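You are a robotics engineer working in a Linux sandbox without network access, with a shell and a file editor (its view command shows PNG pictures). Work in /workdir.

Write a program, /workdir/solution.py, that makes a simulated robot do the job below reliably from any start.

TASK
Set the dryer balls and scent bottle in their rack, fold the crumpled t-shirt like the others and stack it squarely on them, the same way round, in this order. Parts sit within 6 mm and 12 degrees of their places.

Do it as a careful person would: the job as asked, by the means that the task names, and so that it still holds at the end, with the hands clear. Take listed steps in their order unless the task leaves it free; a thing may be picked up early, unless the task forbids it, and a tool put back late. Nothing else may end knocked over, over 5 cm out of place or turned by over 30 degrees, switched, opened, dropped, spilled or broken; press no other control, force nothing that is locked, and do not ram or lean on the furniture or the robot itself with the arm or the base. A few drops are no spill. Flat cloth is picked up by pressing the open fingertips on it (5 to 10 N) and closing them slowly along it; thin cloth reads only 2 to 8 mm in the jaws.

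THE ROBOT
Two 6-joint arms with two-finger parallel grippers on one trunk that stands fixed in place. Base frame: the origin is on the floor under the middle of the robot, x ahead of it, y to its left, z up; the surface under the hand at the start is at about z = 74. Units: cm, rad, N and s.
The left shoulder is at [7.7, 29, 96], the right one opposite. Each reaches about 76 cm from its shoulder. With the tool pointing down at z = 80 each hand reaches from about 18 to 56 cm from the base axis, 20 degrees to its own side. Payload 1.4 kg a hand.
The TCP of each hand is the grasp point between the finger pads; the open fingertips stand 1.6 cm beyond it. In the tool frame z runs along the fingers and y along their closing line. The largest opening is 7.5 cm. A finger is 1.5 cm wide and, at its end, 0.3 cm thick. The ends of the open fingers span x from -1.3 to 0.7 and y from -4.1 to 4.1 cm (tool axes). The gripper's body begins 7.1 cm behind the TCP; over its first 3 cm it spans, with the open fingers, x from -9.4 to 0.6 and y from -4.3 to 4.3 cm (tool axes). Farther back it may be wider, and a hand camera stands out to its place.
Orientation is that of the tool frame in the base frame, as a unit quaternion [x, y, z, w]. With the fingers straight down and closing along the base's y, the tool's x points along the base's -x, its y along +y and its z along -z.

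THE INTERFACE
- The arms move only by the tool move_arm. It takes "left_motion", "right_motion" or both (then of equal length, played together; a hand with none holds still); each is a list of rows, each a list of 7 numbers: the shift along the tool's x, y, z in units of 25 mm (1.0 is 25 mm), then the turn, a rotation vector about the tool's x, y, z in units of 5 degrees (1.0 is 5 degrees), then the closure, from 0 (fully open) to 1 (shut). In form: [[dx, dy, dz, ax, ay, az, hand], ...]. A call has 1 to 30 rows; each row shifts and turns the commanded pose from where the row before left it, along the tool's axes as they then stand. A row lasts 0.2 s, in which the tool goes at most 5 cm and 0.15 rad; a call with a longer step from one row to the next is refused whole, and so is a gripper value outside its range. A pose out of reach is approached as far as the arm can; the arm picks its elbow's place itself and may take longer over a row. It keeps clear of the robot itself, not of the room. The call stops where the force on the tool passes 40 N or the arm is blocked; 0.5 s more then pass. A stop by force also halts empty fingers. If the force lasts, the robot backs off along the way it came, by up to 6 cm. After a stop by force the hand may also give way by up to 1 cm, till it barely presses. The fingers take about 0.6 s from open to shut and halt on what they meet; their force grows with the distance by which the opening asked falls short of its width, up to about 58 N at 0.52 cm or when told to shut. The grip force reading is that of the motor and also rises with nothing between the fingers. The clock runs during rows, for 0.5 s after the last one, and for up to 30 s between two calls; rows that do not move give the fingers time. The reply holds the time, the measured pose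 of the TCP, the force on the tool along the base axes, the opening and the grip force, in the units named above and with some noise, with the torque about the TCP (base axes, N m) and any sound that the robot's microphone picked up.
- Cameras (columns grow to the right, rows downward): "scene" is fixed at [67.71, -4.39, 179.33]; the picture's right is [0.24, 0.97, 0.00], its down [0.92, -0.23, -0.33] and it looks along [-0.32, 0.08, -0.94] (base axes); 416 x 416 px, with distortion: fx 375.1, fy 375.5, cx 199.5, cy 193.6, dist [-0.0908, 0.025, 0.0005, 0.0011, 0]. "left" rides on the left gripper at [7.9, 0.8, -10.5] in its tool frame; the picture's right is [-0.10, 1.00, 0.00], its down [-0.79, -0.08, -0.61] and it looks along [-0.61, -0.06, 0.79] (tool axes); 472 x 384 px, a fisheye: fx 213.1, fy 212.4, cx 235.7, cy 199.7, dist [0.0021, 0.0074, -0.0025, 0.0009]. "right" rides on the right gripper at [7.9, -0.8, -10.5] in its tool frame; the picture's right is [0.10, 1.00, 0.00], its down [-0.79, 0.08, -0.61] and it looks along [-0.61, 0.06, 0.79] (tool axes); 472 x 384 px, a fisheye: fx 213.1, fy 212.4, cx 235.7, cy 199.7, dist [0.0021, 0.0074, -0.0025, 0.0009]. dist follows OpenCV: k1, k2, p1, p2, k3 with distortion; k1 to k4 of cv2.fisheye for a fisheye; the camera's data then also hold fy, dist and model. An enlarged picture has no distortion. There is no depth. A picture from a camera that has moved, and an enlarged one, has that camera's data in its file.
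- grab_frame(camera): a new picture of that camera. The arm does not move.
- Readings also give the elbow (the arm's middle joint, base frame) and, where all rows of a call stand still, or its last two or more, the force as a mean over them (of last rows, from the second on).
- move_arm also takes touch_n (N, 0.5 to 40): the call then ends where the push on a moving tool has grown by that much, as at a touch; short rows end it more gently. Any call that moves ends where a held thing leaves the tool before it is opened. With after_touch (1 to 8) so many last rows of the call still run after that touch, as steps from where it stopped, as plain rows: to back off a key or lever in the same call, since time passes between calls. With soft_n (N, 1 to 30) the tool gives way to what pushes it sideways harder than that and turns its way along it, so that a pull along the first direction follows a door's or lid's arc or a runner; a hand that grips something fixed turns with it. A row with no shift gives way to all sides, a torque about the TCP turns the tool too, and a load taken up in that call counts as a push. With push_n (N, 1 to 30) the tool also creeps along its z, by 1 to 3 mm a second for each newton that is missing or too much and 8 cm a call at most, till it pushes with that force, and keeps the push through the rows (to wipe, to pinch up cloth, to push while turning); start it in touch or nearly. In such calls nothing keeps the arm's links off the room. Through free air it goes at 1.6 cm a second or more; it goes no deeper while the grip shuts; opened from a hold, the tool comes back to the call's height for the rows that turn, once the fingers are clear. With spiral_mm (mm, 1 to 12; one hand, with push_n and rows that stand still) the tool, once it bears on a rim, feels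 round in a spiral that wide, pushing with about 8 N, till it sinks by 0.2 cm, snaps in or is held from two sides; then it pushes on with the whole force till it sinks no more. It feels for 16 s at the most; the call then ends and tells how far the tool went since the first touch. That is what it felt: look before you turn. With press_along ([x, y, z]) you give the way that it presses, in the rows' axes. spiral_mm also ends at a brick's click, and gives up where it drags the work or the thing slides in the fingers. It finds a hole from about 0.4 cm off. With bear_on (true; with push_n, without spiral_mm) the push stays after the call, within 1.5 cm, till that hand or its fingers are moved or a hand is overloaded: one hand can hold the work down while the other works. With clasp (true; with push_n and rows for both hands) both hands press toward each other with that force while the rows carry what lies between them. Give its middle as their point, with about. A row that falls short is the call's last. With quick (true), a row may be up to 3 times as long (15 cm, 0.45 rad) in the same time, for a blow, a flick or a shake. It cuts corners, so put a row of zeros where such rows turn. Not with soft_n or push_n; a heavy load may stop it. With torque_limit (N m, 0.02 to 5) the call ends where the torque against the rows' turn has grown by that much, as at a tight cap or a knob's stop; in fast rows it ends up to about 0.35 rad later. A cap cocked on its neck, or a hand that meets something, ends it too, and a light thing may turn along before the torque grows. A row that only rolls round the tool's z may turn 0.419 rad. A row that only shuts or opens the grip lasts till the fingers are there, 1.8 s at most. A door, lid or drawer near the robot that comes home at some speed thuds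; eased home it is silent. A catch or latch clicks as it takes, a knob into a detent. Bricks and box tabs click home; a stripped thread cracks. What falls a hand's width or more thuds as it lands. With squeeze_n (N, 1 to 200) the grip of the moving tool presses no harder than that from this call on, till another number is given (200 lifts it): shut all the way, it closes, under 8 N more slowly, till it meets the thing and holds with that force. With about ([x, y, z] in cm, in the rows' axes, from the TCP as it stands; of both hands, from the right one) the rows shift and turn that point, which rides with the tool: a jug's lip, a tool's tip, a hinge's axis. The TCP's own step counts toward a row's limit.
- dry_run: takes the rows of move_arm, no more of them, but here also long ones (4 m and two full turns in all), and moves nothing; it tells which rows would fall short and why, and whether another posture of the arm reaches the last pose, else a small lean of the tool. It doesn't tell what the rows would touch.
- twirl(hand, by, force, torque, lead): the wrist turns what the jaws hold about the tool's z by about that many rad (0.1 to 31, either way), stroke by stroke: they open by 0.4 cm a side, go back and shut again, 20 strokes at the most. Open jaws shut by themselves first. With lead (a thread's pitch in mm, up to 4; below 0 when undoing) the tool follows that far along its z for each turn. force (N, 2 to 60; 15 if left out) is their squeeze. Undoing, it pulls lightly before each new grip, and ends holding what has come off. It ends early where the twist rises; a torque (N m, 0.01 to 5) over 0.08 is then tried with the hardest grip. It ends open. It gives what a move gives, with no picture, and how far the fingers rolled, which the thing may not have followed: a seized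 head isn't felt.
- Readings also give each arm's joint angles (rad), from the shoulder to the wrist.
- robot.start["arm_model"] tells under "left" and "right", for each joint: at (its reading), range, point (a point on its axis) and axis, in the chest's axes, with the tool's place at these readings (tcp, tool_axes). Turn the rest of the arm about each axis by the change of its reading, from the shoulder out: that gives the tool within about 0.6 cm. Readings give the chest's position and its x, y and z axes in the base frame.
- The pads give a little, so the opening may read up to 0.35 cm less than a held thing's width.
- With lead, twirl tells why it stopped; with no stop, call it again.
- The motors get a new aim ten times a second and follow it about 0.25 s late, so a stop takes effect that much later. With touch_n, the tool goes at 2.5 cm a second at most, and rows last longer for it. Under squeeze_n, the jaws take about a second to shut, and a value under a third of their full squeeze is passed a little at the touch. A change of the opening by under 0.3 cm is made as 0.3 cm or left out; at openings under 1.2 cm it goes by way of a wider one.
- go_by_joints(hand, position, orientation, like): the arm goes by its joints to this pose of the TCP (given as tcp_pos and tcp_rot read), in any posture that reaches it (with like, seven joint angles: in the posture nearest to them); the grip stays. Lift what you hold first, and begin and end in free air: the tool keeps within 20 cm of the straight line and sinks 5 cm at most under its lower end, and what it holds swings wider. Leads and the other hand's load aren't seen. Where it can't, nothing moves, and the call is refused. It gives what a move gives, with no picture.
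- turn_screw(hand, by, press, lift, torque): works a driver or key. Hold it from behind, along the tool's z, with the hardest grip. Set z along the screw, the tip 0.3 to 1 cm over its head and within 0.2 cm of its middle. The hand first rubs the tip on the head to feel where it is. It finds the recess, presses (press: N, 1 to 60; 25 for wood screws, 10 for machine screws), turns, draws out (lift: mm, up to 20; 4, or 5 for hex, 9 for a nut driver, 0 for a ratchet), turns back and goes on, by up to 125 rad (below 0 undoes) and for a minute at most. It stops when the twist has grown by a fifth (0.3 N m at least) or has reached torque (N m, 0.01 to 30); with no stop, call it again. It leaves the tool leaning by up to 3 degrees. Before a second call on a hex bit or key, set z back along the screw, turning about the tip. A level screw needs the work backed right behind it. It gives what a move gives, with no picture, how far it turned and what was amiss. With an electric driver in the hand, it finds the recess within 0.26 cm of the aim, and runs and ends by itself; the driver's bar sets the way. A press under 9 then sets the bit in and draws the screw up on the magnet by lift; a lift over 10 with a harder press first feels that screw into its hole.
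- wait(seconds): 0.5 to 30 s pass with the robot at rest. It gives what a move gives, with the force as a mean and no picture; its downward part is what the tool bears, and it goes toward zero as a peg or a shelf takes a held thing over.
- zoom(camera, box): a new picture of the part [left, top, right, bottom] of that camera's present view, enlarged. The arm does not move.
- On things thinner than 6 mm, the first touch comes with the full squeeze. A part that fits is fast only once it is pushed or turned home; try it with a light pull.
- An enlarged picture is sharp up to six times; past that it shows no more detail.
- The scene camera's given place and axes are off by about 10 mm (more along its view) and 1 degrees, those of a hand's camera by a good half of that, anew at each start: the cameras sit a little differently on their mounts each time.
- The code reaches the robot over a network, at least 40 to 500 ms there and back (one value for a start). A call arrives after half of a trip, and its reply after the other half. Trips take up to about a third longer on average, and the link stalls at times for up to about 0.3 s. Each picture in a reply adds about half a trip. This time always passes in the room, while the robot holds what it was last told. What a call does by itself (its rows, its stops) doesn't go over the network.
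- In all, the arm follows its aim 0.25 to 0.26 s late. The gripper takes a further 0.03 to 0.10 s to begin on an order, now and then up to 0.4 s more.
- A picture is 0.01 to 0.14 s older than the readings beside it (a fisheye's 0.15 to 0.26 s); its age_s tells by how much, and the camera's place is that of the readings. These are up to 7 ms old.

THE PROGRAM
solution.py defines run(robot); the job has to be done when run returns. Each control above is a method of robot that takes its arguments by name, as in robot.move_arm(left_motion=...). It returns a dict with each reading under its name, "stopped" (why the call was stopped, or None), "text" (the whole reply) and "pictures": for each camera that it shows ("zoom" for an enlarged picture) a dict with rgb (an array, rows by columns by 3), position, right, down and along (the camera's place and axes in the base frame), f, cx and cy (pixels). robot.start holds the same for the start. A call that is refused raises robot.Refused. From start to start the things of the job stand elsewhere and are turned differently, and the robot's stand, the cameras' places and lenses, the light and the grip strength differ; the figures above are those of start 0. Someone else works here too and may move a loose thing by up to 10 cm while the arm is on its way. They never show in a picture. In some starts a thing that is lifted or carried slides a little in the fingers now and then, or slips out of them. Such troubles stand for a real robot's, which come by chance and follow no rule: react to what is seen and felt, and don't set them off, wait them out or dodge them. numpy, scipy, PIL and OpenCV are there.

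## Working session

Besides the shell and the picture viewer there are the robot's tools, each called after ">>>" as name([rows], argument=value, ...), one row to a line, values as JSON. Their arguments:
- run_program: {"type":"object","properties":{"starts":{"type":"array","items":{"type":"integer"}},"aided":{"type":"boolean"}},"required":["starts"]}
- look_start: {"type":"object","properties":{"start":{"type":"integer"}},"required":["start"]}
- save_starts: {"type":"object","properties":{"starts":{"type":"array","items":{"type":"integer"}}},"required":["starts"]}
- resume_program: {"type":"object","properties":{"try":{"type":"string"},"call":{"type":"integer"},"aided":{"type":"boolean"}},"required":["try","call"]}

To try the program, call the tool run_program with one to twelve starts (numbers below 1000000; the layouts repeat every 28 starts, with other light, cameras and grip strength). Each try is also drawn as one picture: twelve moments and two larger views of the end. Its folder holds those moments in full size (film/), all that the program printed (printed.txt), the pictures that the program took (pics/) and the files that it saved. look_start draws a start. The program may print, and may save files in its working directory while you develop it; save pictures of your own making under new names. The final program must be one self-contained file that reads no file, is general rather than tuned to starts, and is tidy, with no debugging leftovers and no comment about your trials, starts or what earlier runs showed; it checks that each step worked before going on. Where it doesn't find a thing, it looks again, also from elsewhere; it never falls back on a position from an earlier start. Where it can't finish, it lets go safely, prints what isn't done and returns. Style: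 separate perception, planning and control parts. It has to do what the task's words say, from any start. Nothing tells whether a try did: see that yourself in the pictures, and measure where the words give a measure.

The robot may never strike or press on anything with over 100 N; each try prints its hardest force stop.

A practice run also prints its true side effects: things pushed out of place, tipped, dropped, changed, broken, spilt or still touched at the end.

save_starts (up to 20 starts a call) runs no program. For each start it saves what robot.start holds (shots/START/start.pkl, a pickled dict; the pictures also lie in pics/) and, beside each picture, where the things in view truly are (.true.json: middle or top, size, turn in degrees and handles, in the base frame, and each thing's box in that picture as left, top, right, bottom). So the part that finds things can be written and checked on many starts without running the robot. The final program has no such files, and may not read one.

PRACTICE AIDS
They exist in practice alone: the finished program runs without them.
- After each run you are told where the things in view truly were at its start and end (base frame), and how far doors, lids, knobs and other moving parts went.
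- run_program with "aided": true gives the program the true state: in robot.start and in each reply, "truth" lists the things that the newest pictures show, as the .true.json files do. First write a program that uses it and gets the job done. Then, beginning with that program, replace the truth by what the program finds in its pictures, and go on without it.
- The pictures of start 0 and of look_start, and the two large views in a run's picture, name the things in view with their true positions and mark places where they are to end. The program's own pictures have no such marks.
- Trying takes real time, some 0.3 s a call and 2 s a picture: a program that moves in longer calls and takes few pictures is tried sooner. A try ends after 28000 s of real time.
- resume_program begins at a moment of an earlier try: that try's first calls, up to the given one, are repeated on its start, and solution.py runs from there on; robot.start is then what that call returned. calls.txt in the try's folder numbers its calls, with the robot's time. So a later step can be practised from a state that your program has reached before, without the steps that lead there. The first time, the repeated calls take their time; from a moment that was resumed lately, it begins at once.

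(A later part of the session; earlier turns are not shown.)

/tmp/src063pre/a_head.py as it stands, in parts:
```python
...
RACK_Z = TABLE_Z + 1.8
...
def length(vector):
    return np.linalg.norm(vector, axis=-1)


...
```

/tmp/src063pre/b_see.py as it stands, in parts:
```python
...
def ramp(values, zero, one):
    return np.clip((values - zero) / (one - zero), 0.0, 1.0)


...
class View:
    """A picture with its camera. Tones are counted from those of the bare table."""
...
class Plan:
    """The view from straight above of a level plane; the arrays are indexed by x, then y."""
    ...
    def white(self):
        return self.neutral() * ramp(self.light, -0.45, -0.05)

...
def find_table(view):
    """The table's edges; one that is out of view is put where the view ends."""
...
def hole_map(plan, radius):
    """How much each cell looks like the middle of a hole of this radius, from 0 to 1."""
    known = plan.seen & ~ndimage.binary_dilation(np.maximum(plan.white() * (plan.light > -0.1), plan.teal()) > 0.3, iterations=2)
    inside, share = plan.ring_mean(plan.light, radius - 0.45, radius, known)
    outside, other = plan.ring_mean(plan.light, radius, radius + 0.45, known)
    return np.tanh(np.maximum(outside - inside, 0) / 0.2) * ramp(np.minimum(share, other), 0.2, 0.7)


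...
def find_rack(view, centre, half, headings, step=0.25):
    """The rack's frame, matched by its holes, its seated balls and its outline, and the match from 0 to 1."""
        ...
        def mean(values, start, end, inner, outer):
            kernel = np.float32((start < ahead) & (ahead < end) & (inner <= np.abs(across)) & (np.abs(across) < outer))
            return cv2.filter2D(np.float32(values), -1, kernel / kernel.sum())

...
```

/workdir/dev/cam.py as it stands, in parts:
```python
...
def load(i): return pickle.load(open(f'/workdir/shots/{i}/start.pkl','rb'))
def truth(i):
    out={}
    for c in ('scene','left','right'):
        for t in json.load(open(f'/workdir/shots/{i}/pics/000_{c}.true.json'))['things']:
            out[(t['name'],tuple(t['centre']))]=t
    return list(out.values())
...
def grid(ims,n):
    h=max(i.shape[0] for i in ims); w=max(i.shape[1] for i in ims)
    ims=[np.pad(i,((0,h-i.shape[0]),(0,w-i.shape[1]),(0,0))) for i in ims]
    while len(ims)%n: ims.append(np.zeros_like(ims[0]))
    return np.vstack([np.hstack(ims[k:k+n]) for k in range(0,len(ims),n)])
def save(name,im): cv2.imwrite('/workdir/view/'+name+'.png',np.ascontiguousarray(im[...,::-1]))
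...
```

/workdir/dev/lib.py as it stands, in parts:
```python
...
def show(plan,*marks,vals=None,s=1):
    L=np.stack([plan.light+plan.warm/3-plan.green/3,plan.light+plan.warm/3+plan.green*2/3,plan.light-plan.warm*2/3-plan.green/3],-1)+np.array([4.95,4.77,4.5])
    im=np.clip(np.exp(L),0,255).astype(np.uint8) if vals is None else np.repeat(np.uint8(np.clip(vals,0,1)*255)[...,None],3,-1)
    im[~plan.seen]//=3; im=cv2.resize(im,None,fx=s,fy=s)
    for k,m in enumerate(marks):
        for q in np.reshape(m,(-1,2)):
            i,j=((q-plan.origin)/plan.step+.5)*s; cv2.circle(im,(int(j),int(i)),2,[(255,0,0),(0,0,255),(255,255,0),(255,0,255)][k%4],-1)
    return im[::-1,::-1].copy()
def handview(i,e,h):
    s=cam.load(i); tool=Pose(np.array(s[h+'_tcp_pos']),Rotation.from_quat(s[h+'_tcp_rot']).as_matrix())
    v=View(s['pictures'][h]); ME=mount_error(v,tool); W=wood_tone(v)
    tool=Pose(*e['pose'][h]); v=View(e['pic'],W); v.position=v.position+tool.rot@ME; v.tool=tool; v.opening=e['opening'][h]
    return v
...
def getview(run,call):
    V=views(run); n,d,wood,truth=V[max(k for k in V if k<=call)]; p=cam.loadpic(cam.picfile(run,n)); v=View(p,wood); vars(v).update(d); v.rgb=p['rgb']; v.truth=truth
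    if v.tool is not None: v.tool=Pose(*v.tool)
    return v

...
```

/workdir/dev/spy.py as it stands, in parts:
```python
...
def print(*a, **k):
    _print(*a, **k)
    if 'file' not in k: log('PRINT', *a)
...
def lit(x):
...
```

View /workdir/view/a.png

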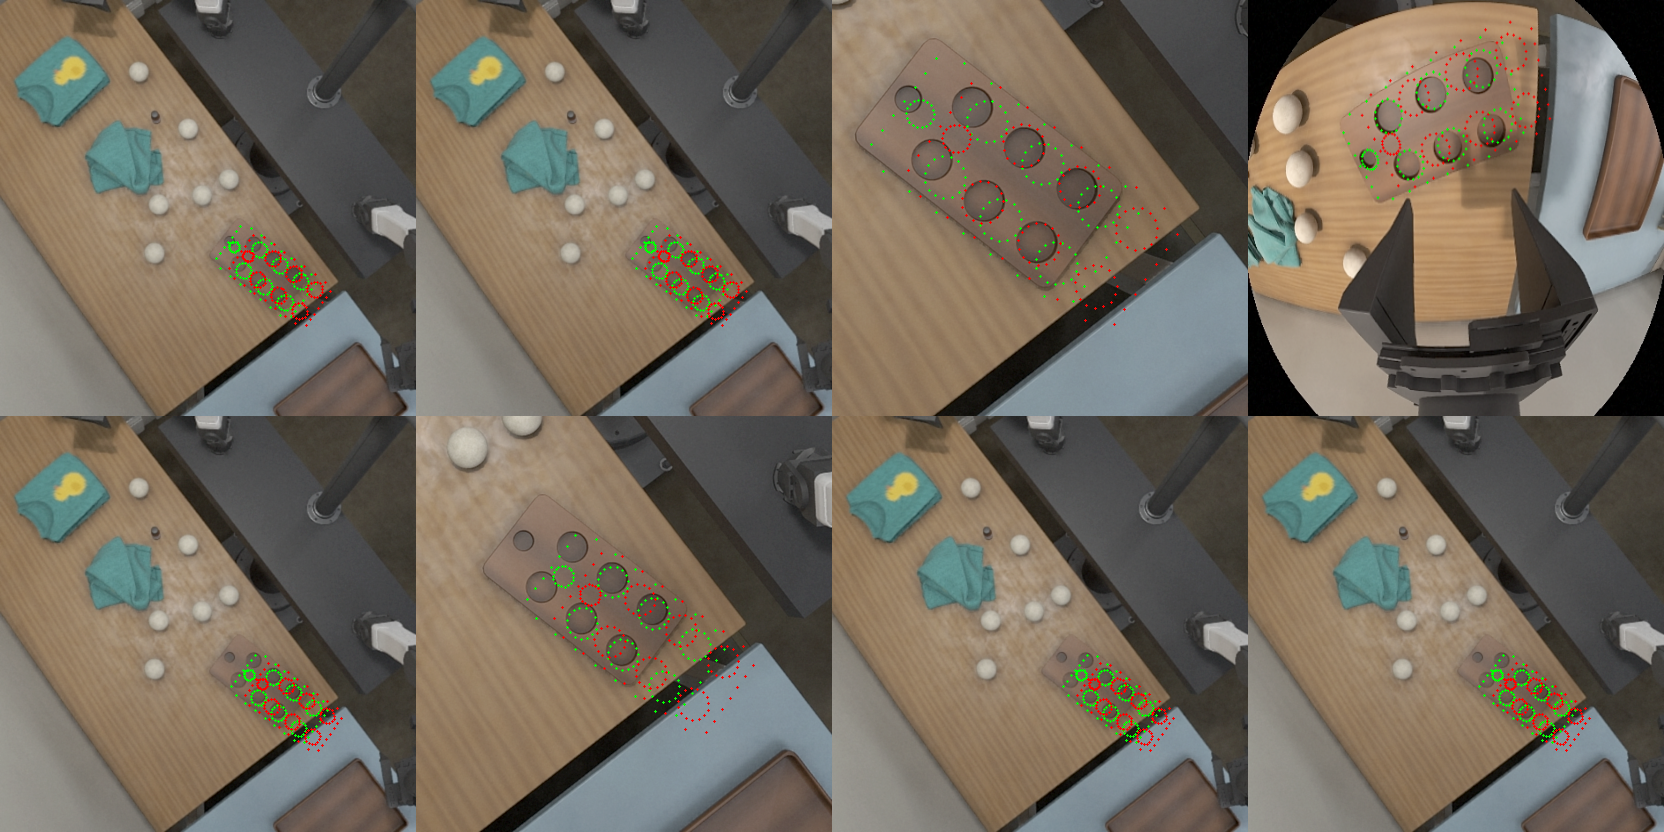

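```bash
cd /workdir; ls shots | wc -l; cat > dev/t71.py <<'EOF'
from lib import *
r='063/36'
v=getview(r,6); v0=getview(r,5)
table=find_table(getview(r,4)); print(table)
near,far,right,left=table; W=(np.array([near + far, right + left]) / 2, np.array([far - near, left - right]) / 2 + 2)
F,m=find_rack(v0,*W,range(0,360,3),0.3); print(F.origin,F.heading,m)
for c,h in (((32.8,29.5),1.5),((34.6,23.1),1.5),(F.origin,8)):
    F2,m=find_rack(v,c,h,range(186,206,2)); print(F2.origin,F2.heading,m)
plan=Plan(v,(33,26),20,RACK_Z,.25)
shade = np.float32(np.where(plan.seen & (plan.white() < 0.5), ramp(plan.light, -0.05, -0.22), 0.5))
ims=[show(plan,s=2),show(plan,vals=hole_map(plan,2.0),s=2),show(plan,vals=shade,s=2),show(plan,vals=plan.white(),s=2),show(plan,vals=plan.light+.7,s=2)]
cam.save('a',cam.grid(ims,5))
EOF
python dev/t71.py; grep -h " rack \[" runs/06[0-3]*/log.txt | awk '{printf "%.2f ", $NF}'; echo; grep -h "rack close" runs/06[0-3]*/log.txt | cut -c20-110 | head -50
```

```text
32
Table(near=20.25, far=78.75, right=-79.5, left=39.0)
[33.   29.55] 195.0 0.41156071424484253
[32.8 29.5] 196.0 0.4235353171825409
[34.35 23.35] 194.0 0.402324914932251
[32.75 29.55] 196.0 0.426714152097702
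0.62 0.42 0.66 0.70 0.71 0.65 0.51 0.60 0.58 0.49 0.60 0.64 0.66 0.42 0.61 0.66 0.66 0.70 0.65 0.70 0.68 0.56 0.49 0.63 0.61 0.42 0.61 0.68 0.73 0.59 0.70 0.68 0.58 0.56 0.64 0.67 0.66 0.61 0.68 0.43 0.56 0.64 0.72 0.72 0.59 0.63 0.72 0.52 
e [43.7 32.6 75.1] 0.80 scene [41.8 33.7 71.5] true-seen [ 0.  -0.1 -0.2]
e [61.5 17.7 74.1] 0.86 scene [60.8 17.5 76. ] true-seen [-0.5 -0.4  0.8]
e [43.3 20.9 75.2] 0.79 scene [41.8 20.7 72.3] true-seen [-0.7  0.9 -0.3]
e [57.5 24.4 74.7] 0.87 scene [58.8 26.  74.4] true-seen [-0.1  0.2  0.2]
e [45.7 16.1 75.1] 0.83 scene [46.5 14.7 73.5] true-seen [ 0.3  0.2 -0.2]
e [49.5 23.  75.1] 0.81 scene [48.8 23.1 72.3] true-seen [-0.   0.3 -0.2]
e [42.  15.1 75.1] 0.79 scene [42.6 15.2 75.2] true-seen [ 0.1 -0.6 -0.2]
e [34.7 36.1 74.8] 0.77 scene [35.8 37.  74.2] true-seen [0.2 0.2 0.1]
e [47.7 27.7 75.2] 0.82 scene [47.2 28.3 70.8] true-seen [-0.   0.4 -0.3]
e [41.   0.1 75.5] 0.66 scene [39.5 -0.2 71.9] true-seen [-0.2  0.9 -0.6]
e [58.4 24.1 75.2] 0.87 scene [59.4 23.3 73. ] true-seen [-0.1 -0.2 -0.3]
e [48.3 32.5 75. ] 0.81 scene [46.3 32.5 73.8] true-seen [ 0.3 -0.  -0.1]
e [59.  26.  75.5] 0.84 scene [60.1 26.8 74.5] true-seen [-0.6 -0.  -0.6]
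e [61.6 17.7 74.2] 0.87 scene [60.8 17.5 76. ] true-seen [-0.6 -0.4  0.7]
e [55.7 26.1 75.3] 0.85 scene [53.7 26.3 71.5] true-seen [-0.2 -0.1 -0.4]
e [43.1 21.1 75.2] 0.79 scene [41.8 20.7 72.2] true-seen [-0.5  0.7 -0.3]
e [41.5 21.2 75.2] 0.61 scene [40.6 23.7 74.5] true-seen [ 0.5  0.5 -0.3]
e [57.4 24.5 74.7] 0.87 scene [58.8 26.  74.3] true-seen [-0.   0.1  0.2]
e [49.6 23.  75.1] 0.80 scene [48.8 23.1 72.3] true-seen [-0.1  0.3 -0.2]
e [49.8 43.  75. ] 0.79 scene [48.  43.1 75.7] true-seen [-0.5  0.3 -0.1]
e [56.  32.9 74.6] 0.87 scene [56.7 33.7 74.5] true-seen [0.5 0.1 0.3]
e [48.7 25.1 75.1] 0.81 scene [47.2 24.3 72.5] true-seen [-0.2  0.5 -0.2]
e [41.   0.2 75.6] 0.65 scene [39.5 -0.2 71.9] true-seen [-0.2  0.8 -0.7]
e [34.2 24.7 75. ] 0.78 scene [35.2 26.3 73. ] true-seen [ 0.1  0.8 -0.1]
e [59.3 29.1 74.9] 0.85 scene [57.1 29.1 73.9] true-seen [-0.3 -0.  -0. ]
e [61.5 17.8 74.1] 0.86 scene [60.8 17.5 76. ] true-seen [-0.5 -0.5  0.8]
e [55.6 26.2 75.3] 0.85 scene [53.7 26.3 71.5] true-seen [-0.1 -0.2 -0.4]
e [56.6 35.1 75.7] 0.82 scene [55.5 37.7 74.5] true-seen [-0.7 -0.2 -0.8]
e [40.7 35.2 75.4] 0.78 scene [38.9 37.7 76.4] true-seen [-0.6 -0.1 -0.5]
e [40.6 22.3 75.3] 0.82 scene [40.1 21.1 73. ] true-seen [ 0.1 -0.4 -0.4]
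e [48.8 24.9 75. ] 0.82 scene [47.9 27.6 74.1] true-seen [-0.   0.2 -0.1]
e [56.2 33.  74.7] 0.86 scene [56.7 33.7 74.5] true-seen [ 0.3 -0.   0.2]
e [46.9 35.3 75. ] 0.63 scene [48.5 37.1 73. ] true-seen [-0.2  0.2 -0.1]
e [48.8 25.2 75.2] 0.80 scene [47.1 24.3 72.6] true-seen [-0.3  0.4 -0.3]
e [30.9 38.6 75.1] 0.65 scene [34.  38.7 71.7] true-seen [ 0.7  1.3 -0.2]
e [36.1 18.1 75.3] 0.79 scene [35.8 21.6 74.8] true-seen [ 0.2  0.8 -0.4]
e [31.1 38.9 75. ] 0.78 scene [32.9 40.5 73.7] true-seen [ 0.5  1.  -0.1]
e [41.   0.2 75.5] 0.79 scene [41.4  0.6 75.5] true-seen [-0.2  0.8 -0.6]
e [35.9 18.  75.2] 0.80 scene [35.8 20.7 73.2] true-seen [ 0.4  0.9 -0.3]
e [34.  25.  74.8] 0.59 scene [32.4 30.  70.4] true-seen [0.3 0.5 0.1]
e [61.8 17.8 74. ] 0.87 scene [60.5 19.1 71.8] true-seen [-0.8 -0.5  0.9]
e [43.5 21.1 75.1] 0.77 scene [42.2 21.  73.3] true-seen [-0.9  0.7 -0.2]
e [56.  34.8 75.4] 0.86 scene [57.3 35.5 75.5] true-seen [-0.1  0.1 -0.5]
e [40.6 34.7 75.1] 0.79 scene [40.3 35.  74.3] true-seen [-0.5  0.4 -0.2]
e [41.  22.1 75.4] 0.55 scene [41.1 22.4 73.9] true-seen [-0.3 -0.2 -0.5]
e [34.1 37.  75. ] 0.80 scene [34.5 36.6 75.8] true-seen [ 0.2 -0.1 -0.1]
e [56.4 32.6 74.6] 0.87 scene [52.1 34.8 75.1] true-seen [0.1 0.4 0.3]
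e [59.3 29.1 75.1] 0.84 scene [60.2 31.5 70.9] true-seen [-0.3  0.  -0.2]
```

View /workdir/view/a.png

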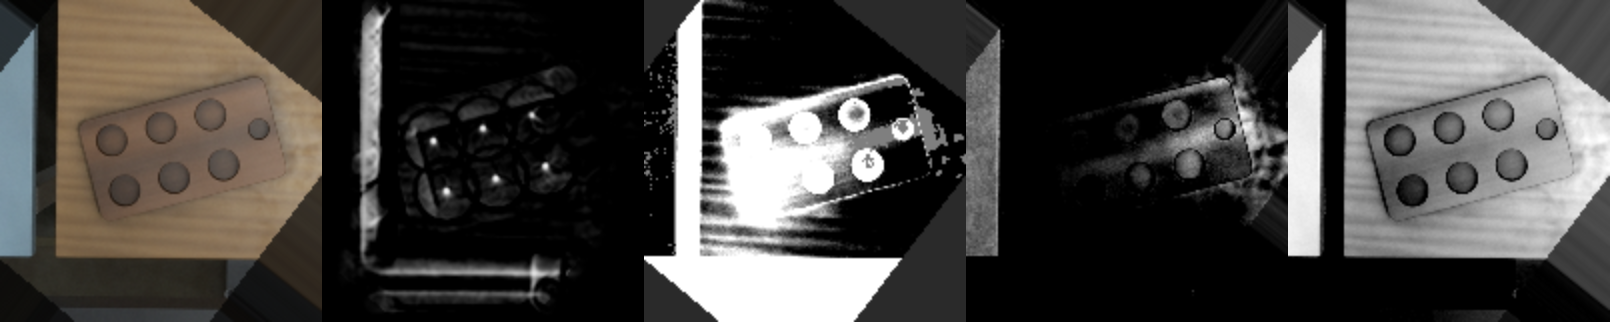

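>>> save_starts(starts=[100,101,102,103,104,105,106,107,108,109,110,111,112,113,114,115,116,117,118,119])

```text
shots/100: start.pkl, pics/000_scene.true.json, pics/000_right.true.json, pics/000_left.true.json
shots/101: start.pkl, pics/000_scene.true.json, pics/000_right.true.json, pics/000_left.true.json
shots/102: start.pkl, pics/000_scene.true.json, pics/000_right.true.json, pics/000_left.true.json
shots/103: start.pkl, pics/000_scene.true.json, pics/000_right.true.json, pics/000_left.true.json
shots/104: start.pkl, pics/000_scene.true.json, pics/000_right.true.json, pics/000_left.true.json
shots/105: start.pkl, pics/000_scene.true.json, pics/000_right.true.json, pics/000_left.true.json
shots/106: start.pkl, pics/000_scene.true.json, pics/000_right.true.json, pics/000_left.true.json
shots/107: start.pkl, pics/000_scene.true.json, pics/000_right.true.json, pics/000_left.true.json
shots/108: start.pkl, pics/000_scene.true.json, pics/000_right.true.json, pics/000_left.true.json
shots/109: start.pkl, pics/000_scene.true.json, pics/000_right.true.json, pics/000_left.true.json
shots/110: start.pkl, pics/000_scene.true.json, pics/000_right.true.json, pics/000_left.true.json
shots/111: start.pkl, pics/000_scene.true.json, pics/000_right.true.json, pics/000_left.true.json
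shots/112: start.pkl, pics/000_scene.true.json, pics/000_right.true.json, pics/000_left.true.json
shots/113: start.pkl, pics/000_scene.true.json, pics/000_right.true.json, pics/000_left.true.json
shots/114: start.pkl, pics/000_scene.true.json, pics/000_right.true.json, pics/000_left.true.json
shots/115: start.pkl, pics/000_scene.true.json, pics/000_right.true.json, pics/000_left.true.json
shots/116: start.pkl, pics/000_scene.true.json, pics/000_right.true.json, pics/000_left.true.json
shots/117: start.pkl, pics/000_scene.true.json, pics/000_right.true.json, pics/000_left.true.json
shots/118: start.pkl, pics/000_scene.true.json, pics/000_right.true.json, pics/000_left.true.json
shots/119: start.pkl, pics/000_scene.true.json, pics/000_right.true.json, pics/000_left.true.json
```

>>> save_starts(starts=[120,121,122,123,124,125,126,127,128,129,130,131,132,133,134,135,136,137,138,139])

```text
shots/120: start.pkl, pics/000_scene.true.json, pics/000_right.true.json, pics/000_left.true.json
shots/121: start.pkl, pics/000_scene.true.json, pics/000_right.true.json, pics/000_left.true.json
shots/122: start.pkl, pics/000_scene.true.json, pics/000_right.true.json, pics/000_left.true.json
shots/123: start.pkl, pics/000_scene.true.json, pics/000_right.true.json, pics/000_left.true.json
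shots/124: start.pkl, pics/000_scene.true.json, pics/000_right.true.json, pics/000_left.true.json
shots/125: start.pkl, pics/000_scene.true.json, pics/000_right.true.json, pics/000_left.true.json
shots/126: start.pkl, pics/000_scene.true.json, pics/000_right.true.json, pics/000_left.true.json
shots/127: start.pkl, pics/000_scene.true.json, pics/000_right.true.json, pics/000_left.true.json
shots/128: start.pkl, pics/000_scene.true.json, pics/000_right.true.json, pics/000_left.true.json
shots/129: start.pkl, pics/000_scene.true.json, pics/000_right.true.json, pics/000_left.true.json
shots/130: start.pkl, pics/000_scene.true.json, pics/000_right.true.json, pics/000_left.true.json
shots/131: start.pkl, pics/000_scene.true.json, pics/000_right.true.json, pics/000_left.true.json
shots/132: start.pkl, pics/000_scene.true.json, pics/000_right.true.json, pics/000_left.true.json
shots/133: start.pkl, pics/000_scene.true.json, pics/000_right.true.json, pics/000_left.true.json
shots/134: start.pkl, pics/000_scene.true.json, pics/000_right.true.json, pics/000_left.true.json
shots/135: start.pkl, pics/000_scene.true.json, pics/000_right.true.json, pics/000_left.true.json
shots/136: start.pkl, pics/000_scene.true.json, pics/000_right.true.json, pics/000_left.true.json
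shots/137: start.pkl, pics/000_scene.true.json, pics/000_right.true.json, pics/000_left.true.json
shots/138: start.pkl, pics/000_scene.true.json, pics/000_right.true.json, pics/000_left.true.json
shots/139: start.pkl, pics/000_scene.true.json, pics/000_right.true.json, pics/000_left.true.json
```

>>> save_starts(starts=[140,141,142,143,144,145,146,147,148,149,150,151,152,153,154,155,156,157,158,159])

```text
shots/140: start.pkl, pics/000_scene.true.json, pics/000_right.true.json, pics/000_left.true.json
shots/141: start.pkl, pics/000_scene.true.json, pics/000_right.true.json, pics/000_left.true.json
shots/142: start.pkl, pics/000_scene.true.json, pics/000_right.true.json, pics/000_left.true.json
shots/143: start.pkl, pics/000_scene.true.json, pics/000_right.true.json, pics/000_left.true.json
shots/144: start.pkl, pics/000_scene.true.json, pics/000_right.true.json, pics/000_left.true.json
shots/145: start.pkl, pics/000_scene.true.json, pics/000_right.true.json, pics/000_left.true.json
shots/146: start.pkl, pics/000_scene.true.json, pics/000_right.true.json, pics/000_left.true.json
shots/147: start.pkl, pics/000_scene.true.json, pics/000_right.true.json, pics/000_left.true.json
shots/148: start.pkl, pics/000_scene.true.json, pics/000_right.true.json, pics/000_left.true.json
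shots/149: start.pkl, pics/000_scene.true.json, pics/000_right.true.json, pics/000_left.true.json
shots/150: start.pkl, pics/000_scene.true.json, pics/000_right.true.json, pics/000_left.true.json
shots/151: start.pkl, pics/000_scene.true.json, pics/000_right.true.json, pics/000_left.true.json
shots/152: start.pkl, pics/000_scene.true.json, pics/000_right.true.json, pics/000_left.true.json
shots/153: start.pkl, pics/000_scene.true.json, pics/000_right.true.json, pics/000_left.true.json
shots/154: start.pkl, pics/000_scene.true.json, pics/000_right.true.json, pics/000_left.true.json
shots/155: start.pkl, pics/000_scene.true.json, pics/000_right.true.json, pics/000_left.true.json
shots/156: start.pkl, pics/000_scene.true.json, pics/000_right.true.json, pics/000_left.true.json
shots/157: start.pkl, pics/000_scene.true.json, pics/000_right.true.json, pics/000_left.true.json
shots/158: start.pkl, pics/000_scene.true.json, pics/000_right.true.json, pics/000_left.true.json
shots/159: start.pkl, pics/000_scene.true.json, pics/000_right.true.json, pics/000_left.true.json
```

>>> save_starts(starts=[160,161,162,163,164,165,166,167,168,169,170,171,172,173,174,175,176,177,178,179])

```text
shots/160: start.pkl, pics/000_scene.true.json, pics/000_right.true.json, pics/000_left.true.json
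shots/161: start.pkl, pics/000_scene.true.json, pics/000_right.true.json, pics/000_left.true.json
shots/162: start.pkl, pics/000_scene.true.json, pics/000_right.true.json, pics/000_left.true.json
shots/163: start.pkl, pics/000_scene.true.json, pics/000_right.true.json, pics/000_left.true.json
shots/164: start.pkl, pics/000_scene.true.json, pics/000_right.true.json, pics/000_left.true.json
shots/165: start.pkl, pics/000_scene.true.json, pics/000_right.true.json, pics/000_left.true.json
shots/166: start.pkl, pics/000_scene.true.json, pics/000_right.true.json, pics/000_left.true.json
shots/167: start.pkl, pics/000_scene.true.json, pics/000_right.true.json, pics/000_left.true.json
shots/168: start.pkl, pics/000_scene.true.json, pics/000_right.true.json, pics/000_left.true.json
shots/169: start.pkl, pics/000_scene.true.json, pics/000_right.true.json, pics/000_left.true.json
shots/170: start.pkl, pics/000_scene.true.json, pics/000_right.true.json, pics/000_left.true.json
shots/171: start.pkl, pics/000_scene.true.json, pics/000_right.true.json, pics/000_left.true.json
shots/172: start.pkl, pics/000_scene.true.json, pics/000_right.true.json, pics/000_left.true.json
shots/173: start.pkl, pics/000_scene.true.json, pics/000_right.true.json, pics/000_left.true.json
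shots/174: start.pkl, pics/000_scene.true.json, pics/000_right.true.json, pics/000_left.true.json
shots/175: start.pkl, pics/000_scene.true.json, pics/000_right.true.json, pics/000_left.true.json
shots/176: start.pkl, pics/000_scene.true.json, pics/000_right.true.json, pics/000_left.true.json
shots/177: start.pkl, pics/000_scene.true.json, pics/000_right.true.json, pics/000_left.true.json
shots/178: start.pkl, pics/000_scene.true.json, pics/000_right.true.json, pics/000_left.true.json
shots/179: start.pkl, pics/000_scene.true.json, pics/000_right.true.json, pics/000_left.true.json
```

>>> save_starts(starts=[180,181,182,183,184,185,186,187,188,189,190,191,192,193,194,195,196,197,198,199])

```text
shots/180: start.pkl, pics/000_scene.true.json, pics/000_right.true.json, pics/000_left.true.json
shots/181: start.pkl, pics/000_scene.true.json, pics/000_right.true.json, pics/000_left.true.json
shots/182: start.pkl, pics/000_scene.true.json, pics/000_right.true.json, pics/000_left.true.json
shots/183: start.pkl, pics/000_scene.true.json, pics/000_right.true.json, pics/000_left.true.json
shots/184: start.pkl, pics/000_scene.true.json, pics/000_right.true.json, pics/000_left.true.json
shots/185: start.pkl, pics/000_scene.true.json, pics/000_right.true.json, pics/000_left.true.json
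shots/186: start.pkl, pics/000_scene.true.json, pics/000_right.true.json, pics/000_left.true.json
shots/187: start.pkl, pics/000_scene.true.json, pics/000_right.true.json, pics/000_left.true.json
shots/188: start.pkl, pics/000_scene.true.json, pics/000_right.true.json, pics/000_left.true.json
shots/189: start.pkl, pics/000_scene.true.json, pics/000_right.true.json, pics/000_left.true.json
shots/190: start.pkl, pics/000_scene.true.json, pics/000_right.true.json, pics/000_left.true.json
shots/191: start.pkl, pics/000_scene.true.json, pics/000_right.true.json, pics/000_left.true.json
shots/192: start.pkl, pics/000_scene.true.json, pics/000_right.true.json, pics/000_left.true.json
shots/193: start.pkl, pics/000_scene.true.json, pics/000_right.true.json, pics/000_left.true.json
shots/194: start.pkl, pics/000_scene.true.json, pics/000_right.true.json, pics/000_left.true.json
shots/195: start.pkl, pics/000_scene.true.json, pics/000_right.true.json, pics/000_left.true.json
shots/196: start.pkl, pics/000_scene.true.json, pics/000_right.true.json, pics/000_left.true.json
shots/197: start.pkl, pics/000_scene.true.json, pics/000_right.true.json, pics/000_left.true.json
shots/198: start.pkl, pics/000_scene.true.json, pics/000_right.true.json, pics/000_left.true.json
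shots/199: start.pkl, pics/000_scene.true.json, pics/000_right.true.json, pics/000_left.true.json
```

>>> save_starts(starts=[200,201,202,203,204,205,206,207,208,209,210,211,212,213,214,215,216,217,218,219])

```text
shots/200: start.pkl, pics/000_scene.true.json, pics/000_right.true.json, pics/000_left.true.json
shots/201: start.pkl, pics/000_scene.true.json, pics/000_right.true.json, pics/000_left.true.json
shots/202: start.pkl, pics/000_scene.true.json, pics/000_right.true.json, pics/000_left.true.json
shots/203: start.pkl, pics/000_scene.true.json, pics/000_right.true.json, pics/000_left.true.json
shots/204: start.pkl, pics/000_scene.true.json, pics/000_right.true.json, pics/000_left.true.json
shots/205: start.pkl, pics/000_scene.true.json, pics/000_right.true.json, pics/000_left.true.json
shots/206: start.pkl, pics/000_scene.true.json, pics/000_right.true.json, pics/000_left.true.json
shots/207: start.pkl, pics/000_scene.true.json, pics/000_right.true.json, pics/000_left.true.json
shots/208: start.pkl, pics/000_scene.true.json, pics/000_right.true.json, pics/000_left.true.json
shots/209: start.pkl, pics/000_scene.true.json, pics/000_right.true.json, pics/000_left.true.json
shots/210: start.pkl, pics/000_scene.true.json, pics/000_right.true.json, pics/000_left.true.json
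shots/211: start.pkl, pics/000_scene.true.json, pics/000_right.true.json, pics/000_left.true.json
shots/212: start.pkl, pics/000_scene.true.json, pics/000_right.true.json, pics/000_left.true.json
shots/213: start.pkl, pics/000_scene.true.json, pics/000_right.true.json, pics/000_left.true.json
shots/214: start.pkl, pics/000_scene.true.json, pics/000_right.true.json, pics/000_left.true.json
shots/215: start.pkl, pics/000_scene.true.json, pics/000_right.true.json, pics/000_left.true.json
shots/216: start.pkl, pics/000_scene.true.json, pics/000_right.true.json, pics/000_left.true.json
shots/217: start.pkl, pics/000_scene.true.json, pics/000_right.true.json, pics/000_left.true.json
shots/218: start.pkl, pics/000_scene.true.json, pics/000_right.true.json, pics/000_left.true.json
shots/219: start.pkl, pics/000_scene.true.json, pics/000_right.true.json, pics/000_left.true.json
```

>>> save_starts(starts=[220,221,222,223,224,225,226,227,228,229,230,231,232,233,234,235,236,237,238,239])

```text
shots/220: start.pkl, pics/000_scene.true.json, pics/000_right.true.json, pics/000_left.true.json
shots/221: start.pkl, pics/000_scene.true.json, pics/000_right.true.json, pics/000_left.true.json
shots/222: start.pkl, pics/000_scene.true.json, pics/000_right.true.json, pics/000_left.true.json
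shots/223: start.pkl, pics/000_scene.true.json, pics/000_right.true.json, pics/000_left.true.json
shots/224: start.pkl, pics/000_scene.true.json, pics/000_right.true.json, pics/000_left.true.json
shots/225: start.pkl, pics/000_scene.true.json, pics/000_right.true.json, pics/000_left.true.json
shots/226: start.pkl, pics/000_scene.true.json, pics/000_right.true.json, pics/000_left.true.json
shots/227: start.pkl, pics/000_scene.true.json, pics/000_right.true.json, pics/000_left.true.json
shots/228: start.pkl, pics/000_scene.true.json, pics/000_right.true.json, pics/000_left.true.json
shots/229: start.pkl, pics/000_scene.true.json, pics/000_right.true.json, pics/000_left.true.json
shots/230: start.pkl, pics/000_scene.true.json, pics/000_right.true.json, pics/000_left.true.json
shots/231: start.pkl, pics/000_scene.true.json, pics/000_right.true.json, pics/000_left.true.json
shots/232: start.pkl, pics/000_scene.true.json, pics/000_right.true.json, pics/000_left.true.json
shots/233: start.pkl, pics/000_scene.true.json, pics/000_right.true.json, pics/000_left.true.json
shots/234: start.pkl, pics/000_scene.true.json, pics/000_right.true.json, pics/000_left.true.json
shots/235: start.pkl, pics/000_scene.true.json, pics/000_right.true.json, pics/000_left.true.json
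shots/236: start.pkl, pics/000_scene.true.json, pics/000_right.true.json, pics/000_left.true.json
shots/237: start.pkl, pics/000_scene.true.json, pics/000_right.true.json, pics/000_left.true.json
shots/238: start.pkl, pics/000_scene.true.json, pics/000_right.true.json, pics/000_left.true.json
shots/239: start.pkl, pics/000_scene.true.json, pics/000_right.true.json, pics/000_left.true.json
```

```bash
cd /workdir; df -h /workdir | tail -1; sed -n 30,60p dev/cam.py; cat > dev/t72.py <<'EOF'
from lib import *
import sys
a=int(sys.argv[1]); ims=[]
for i in range(a,a+70):
    p=cam.load(i)['pictures']['scene']; im=cv2.resize(np.asarray(p['rgb']),(180,180),interpolation=cv2.INTER_AREA); cv2.putText(im,str(i),(2,12),0,.45,(255,255,0)); ims.append(im)
cam.save('a',cam.grid(ims,10))
EOF
python dev/t72.py 100
```

```text
/dev/vda        252G  7.9G   74G  10% /
    return list(out.values())
def loadpic(path):
    p=json.load(open(path.replace('.png','.json'))); p['rgb']=cv2.imread(path)[...,::-1].copy(); return p
def grid(ims,n):
    h=max(i.shape[0] for i in ims); w=max(i.shape[1] for i in ims)
    ims=[np.pad(i,((0,h-i.shape[0]),(0,w-i.shape[1]),(0,0))) for i in ims]
    while len(ims)%n: ims.append(np.zeros_like(ims[0]))
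    return np.vstack([np.hstack(ims[k:k+n]) for k in range(0,len(ims),n)])
def save(name,im): cv2.imwrite('/workdir/view/'+name+'.png',np.ascontiguousarray(im[...,::-1]))
import glob,os
def picfile(run,call):
    d='/workdir/runs/'+run.replace('/','_start'); fs=sorted((f for f in glob.glob(d+'/pics/*.png') if not os.path.basename(f).startswith('000')),key=lambda f:int(os.path.basename(f).split('_')[0]))
    cs=[int(l.split()[0]) for l in open(d+'/calls.txt') if l.split() and l.split()[-1] in('zoom','grab_frame')]
    cs=cs[len(cs)-len(fs):]
    return fs[max(k for k,c in enumerate(cs) if c<=call)]
```

View /workdir/view/a.png

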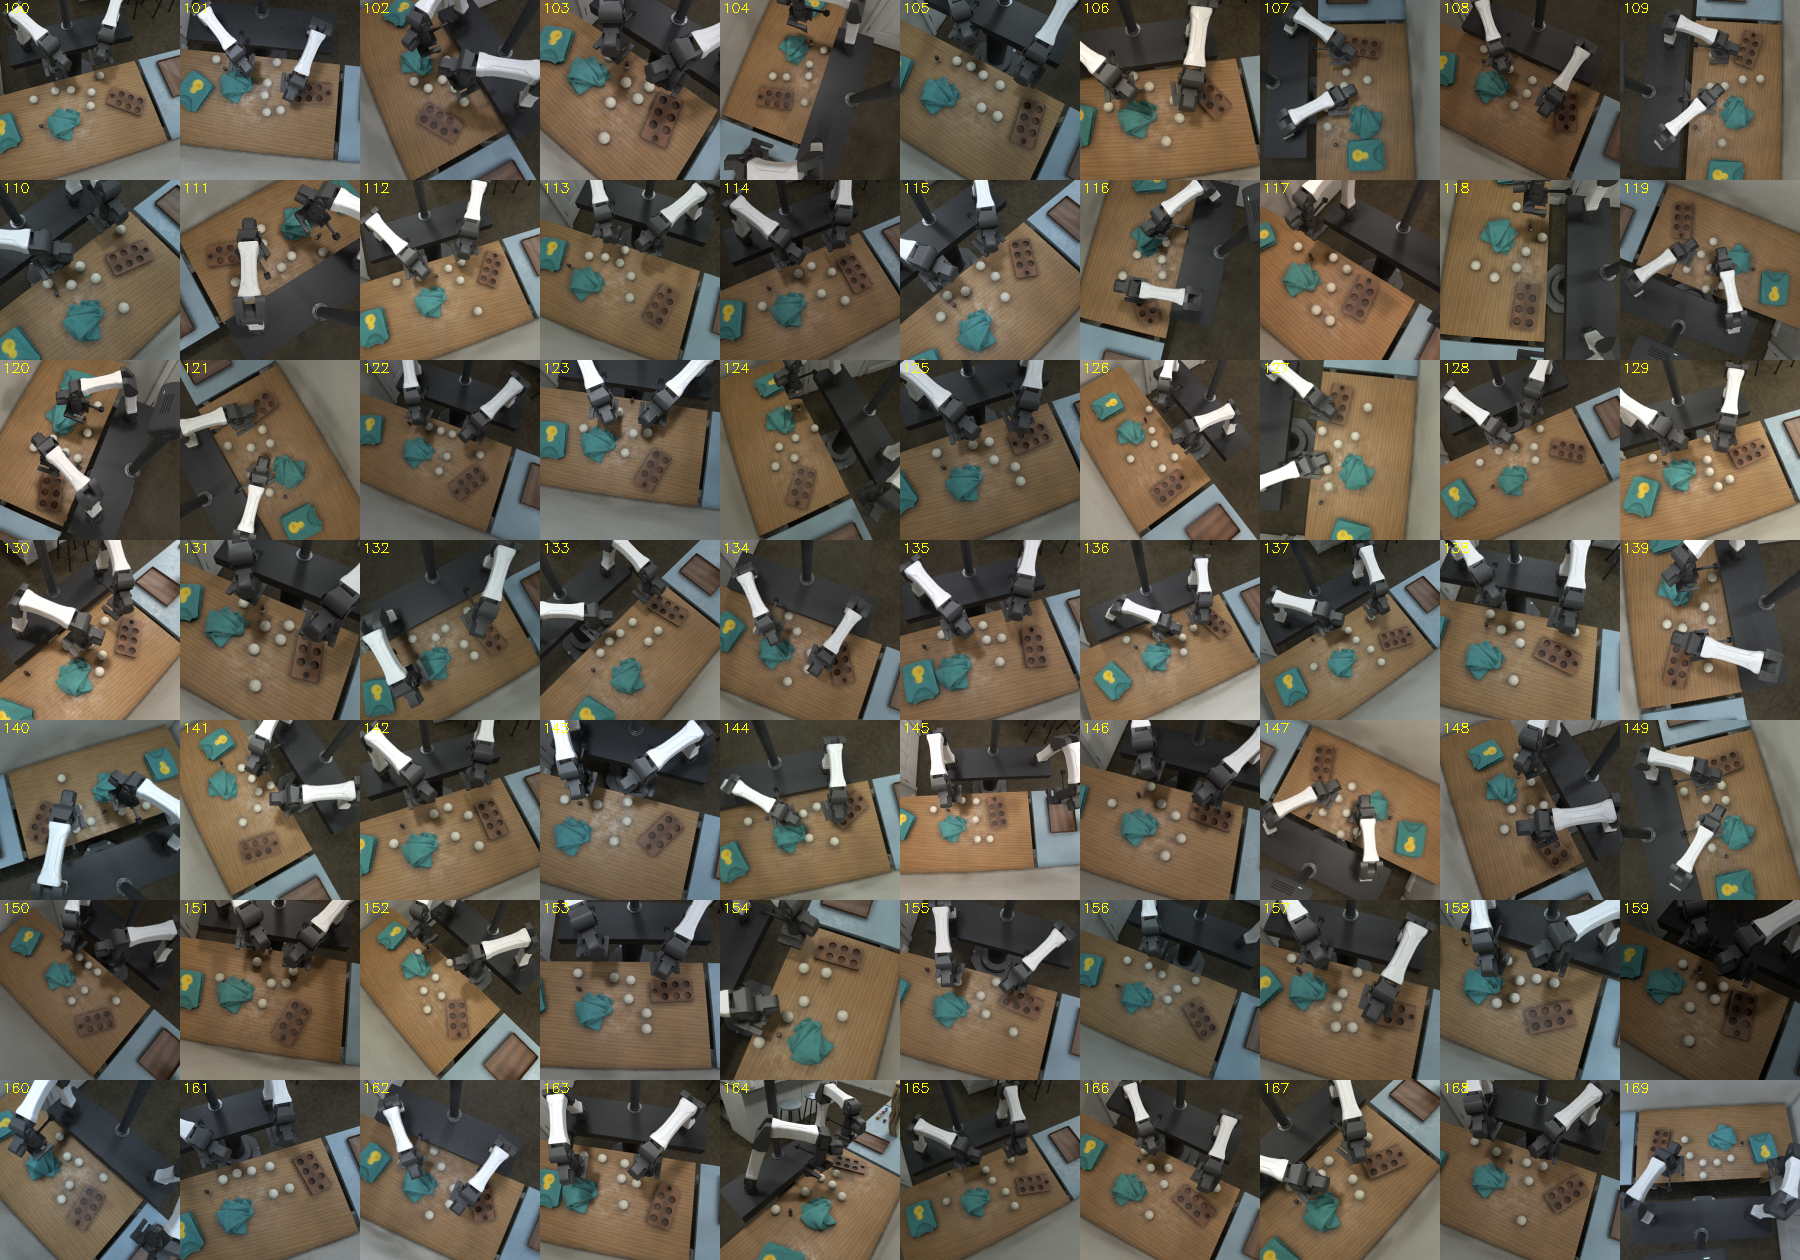

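```bash
cd /workdir; python dev/t72.py 170; cat > dev/t73.py <<'EOF'
from lib import *
rows=[]
for i in list(range(32))+list(range(100,240)):
    s=cam.load(i); p=s['pictures']['scene']; v=View(p); T=cam.truth(i)
    d=np.array((48,-10,74))-v.position; tilt=np.degrees(np.arccos(-d[2]/length(d)))
    rows.append((i,*v.position,tilt,v.focal[0]/length(d),v.lit.shape[0],v.lit.shape[1],np.asarray(p['rgb']).mean(),*s['left_tcp_pos'],*s['right_tcp_pos']))
R=np.array(rows)
print(np.percentile(R[:32],(0,5,50,95,100),axis=0)[:,1:]); print(np.percentile(R[32:],(0,5,50,95,100),axis=0)[:,1:])
print('tilt'); print(R[np.argsort(-R[:,4])[:14]][:,:9]); print('res'); print(R[np.argsort(R[:,5])[:8]][:,:9])
odd=R[(np.abs(R[:,9:12]-(30,14,97)).max(1)>6)|(np.abs(R[:,12:15]-(30,-14,97)).max(1)>6)]; print(len(odd)); print(odd[:40,[0,9,10,11,12,13,14]])
EOF
python dev/t73.py
```

```text
[[ 25.41 -41.84 166.49   2.51   3.2  416.   416.    48.22  25.61   6.17  96.95  26.02 -29.    97.16]
 [ 39.95 -24.23 174.25   4.41   3.23 416.   416.    72.2   25.73   7.92  97.12  26.48 -23.49  97.26]
 [ 59.45   7.36 179.66  13.72   3.64 416.   416.    83.72  30.39  14.23  97.29  29.48 -13.43  97.34]
 [ 71.59  29.87 216.74  21.3    4.21 416.   416.   100.55  34.28  39.81 101.74  34.11  -2.42 101.48]
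 [ 73.56  36.08 219.25  22.46   4.54 416.   416.   118.91  36.09  44.66 103.18  34.77   2.95 102.14]]
[[  6.72 -49.5  156.35   1.33   2.99 416.   416.    43.88  24.21   0.64  96.94  25.1  -46.27  97.  ]
 [ 15.14 -19.24 170.38   5.16   3.2  416.   416.    70.24  25.88   6.73  97.16  26.   -31.82  97.22]
 [ 58.43   7.96 180.61  11.95   3.69 416.   416.    85.43  30.59  15.36  97.34  29.93 -12.87  97.32]
 [ 69.47  32.23 220.71  23.64   4.4  416.   416.   104.55  34.17  42.13 102.38  33.91  -1.6  102.28]
 [ 73.5   45.86 222.17  29.67   4.76 416.   416.   115.76  36.83  48.52 103.29  36.28   3.36 103.24]]
tilt
[[188.    14.67  33.71 170.49  29.67   3.77 416.   416.    90.46]
 [164.    58.49 -49.5  156.35  26.39   3.8  416.   416.    86.98]
 [234.     6.72  39.51 211.66  25.09   3.26 416.   416.    88.29]
 [195.    12.31  22.58 180.65  24.38   3.76 416.   416.    85.14]
 [120.    12.21  38.34 208.67  24.07   3.6  416.   416.    85.68]
 [222.    64.71  32.   175.75  23.95   3.39 416.   416.   101.71]
 [126.    68.82  45.86 209.56  23.74   3.09 416.   416.    99.12]
 [124.    58.01  34.43 178.09  23.63   3.25 416.   416.    69.61]
 [232.    10.21  34.42 209.56  23.28   3.6  416.   416.    74.97]
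 [224.    68.12  28.39 177.75  22.67   3.56 416.   416.    82.43]
 [111.    15.16  20.42 181.54  22.6    3.78 416.   416.    83.1 ]
 [  1.    64.87  30.38 179.87  22.46   3.28 416.   416.    92.89]
 [105.    65.95  28.05 176.52  22.31   4.07 416.   416.    76.51]
 [204.    13.54  32.15 210.73  21.71   3.61 416.   416.    51.44]]
res
[[145.    50.84  -9.4  181.89   1.54   2.99 416.   416.   108.27]
 [126.    68.82  45.86 209.56  23.74   3.09 416.   416.    99.12]
 [137.    60.14 -10.82 183.59   6.34   3.12 416.   416.    87.13]
 [169.    13.48  -5.18 188.23  16.97   3.14 416.   416.    86.98]
 [165.    65.37  -8.58 182.57   9.12   3.15 416.   416.    70.26]
 [193.    61.    -3.42 220.51   5.68   3.17 416.   416.    97.35]
 [104.    18.14  13.36 175.75  20.44   3.18 416.   416.    79.38]
 [  6.    53.36  14.34 175.53  13.79   3.2  416.   416.    83.09]]
93
[[  4.    28.89  34.22  96.95  27.01   2.95  97.34]
 [  5.    31.23  35.98  97.13  26.67 -29.    97.16]
 [  6.    26.62   6.73 100.22  31.39 -23.8  100.23]
 [  8.    29.51  15.86  97.25  26.45  -7.66 101.41]
 [  9.    30.51  24.86  99.9   26.96  -4.97  97.26]
 [ 12.    27.3   44.66 101.02  29.02 -16.35 100.5 ]
 [ 14.    33.68  20.64  97.24  26.51  -6.91 100.92]
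 [ 15.    32.19   9.36  97.29  33.77 -20.39  97.29]
 [ 16.    27.47  44.49  97.11  33.98 -19.91  97.26]
 [ 17.    36.09  26.23  97.26  26.5   -6.23  97.27]
 [ 20.    26.57   6.17  97.24  31.82 -23.24 100.26]
 [ 21.    30.43  25.09 101.45  26.93  -3.88  97.37]
 [ 22.    32.96  21.57  97.22  26.92  -3.93 100.66]
 [ 24.    30.36  25.38  97.21  26.74  -5.81  97.29]
 [ 25.    35.02  23.37  97.31  26.57  -7.86 102.14]
 [ 26.    31.32  24.27 103.18  27.22  -0.64  99.79]
 [101.    33.98  20.31  97.23  26.51  -6.86  97.23]
 [104.    29.64  40.97  97.1   32.44 -28.49 102.71]
 [105.    30.89  29.66  97.18  27.16  -1.67  97.39]
 [106.    32.95  21.69  97.2   26.74  -4.98  97.35]
 [108.    34.53  24.5   97.25  26.61  -6.28  97.31]
 [109.    32.53  21.87  97.22  26.66  -5.06  97.3 ]
 [110.    26.83  28.89  97.13  27.38   0.22  97.35]
 [116.    31.92  32.18  97.38  27.14  -1.15  97.3 ]
 [117.    31.27  35.99  97.16  28.34 -34.44  97.2 ]
 [118.    28.77  42.01  99.43  30.59 -24.83 100.99]
 [121.    31.29  23.92 101.02  27.06  -4.27  97.25]
 [124.    27.31  44.66  99.57  35.13 -22.59  97.25]
 [126.    32.35  22.82 101.18  26.8   -5.7   97.28]
 [128.    25.98   7.93 101.24  30.76 -13.7   97.43]
 [132.    26.53   6.73  99.36  34.56 -31.78  97.3 ]
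 [133.    33.79  30.77  97.25  27.31  -2.07  97.32]
 [134.    32.06  23.16  97.2   26.65  -5.33  99.77]
 [136.    27.51  18.77 103.29  27.17  -1.62  97.4 ]
 [137.    31.44  23.46  97.19  26.77  -5.65  99.89]
 [138.    32.56  32.11  97.19  27.2   -1.67  97.34]
 [140.    29.32  15.91 103.06  31.44 -11.    97.32]
 [144.    29.53  26.62 100.85  27.26   0.97  97.36]
 [145.    31.26  35.99  97.19  28.33 -27.39 100.22]
 [149.    28.27  17.52  99.65  26.87  -5.37  97.25]]
```

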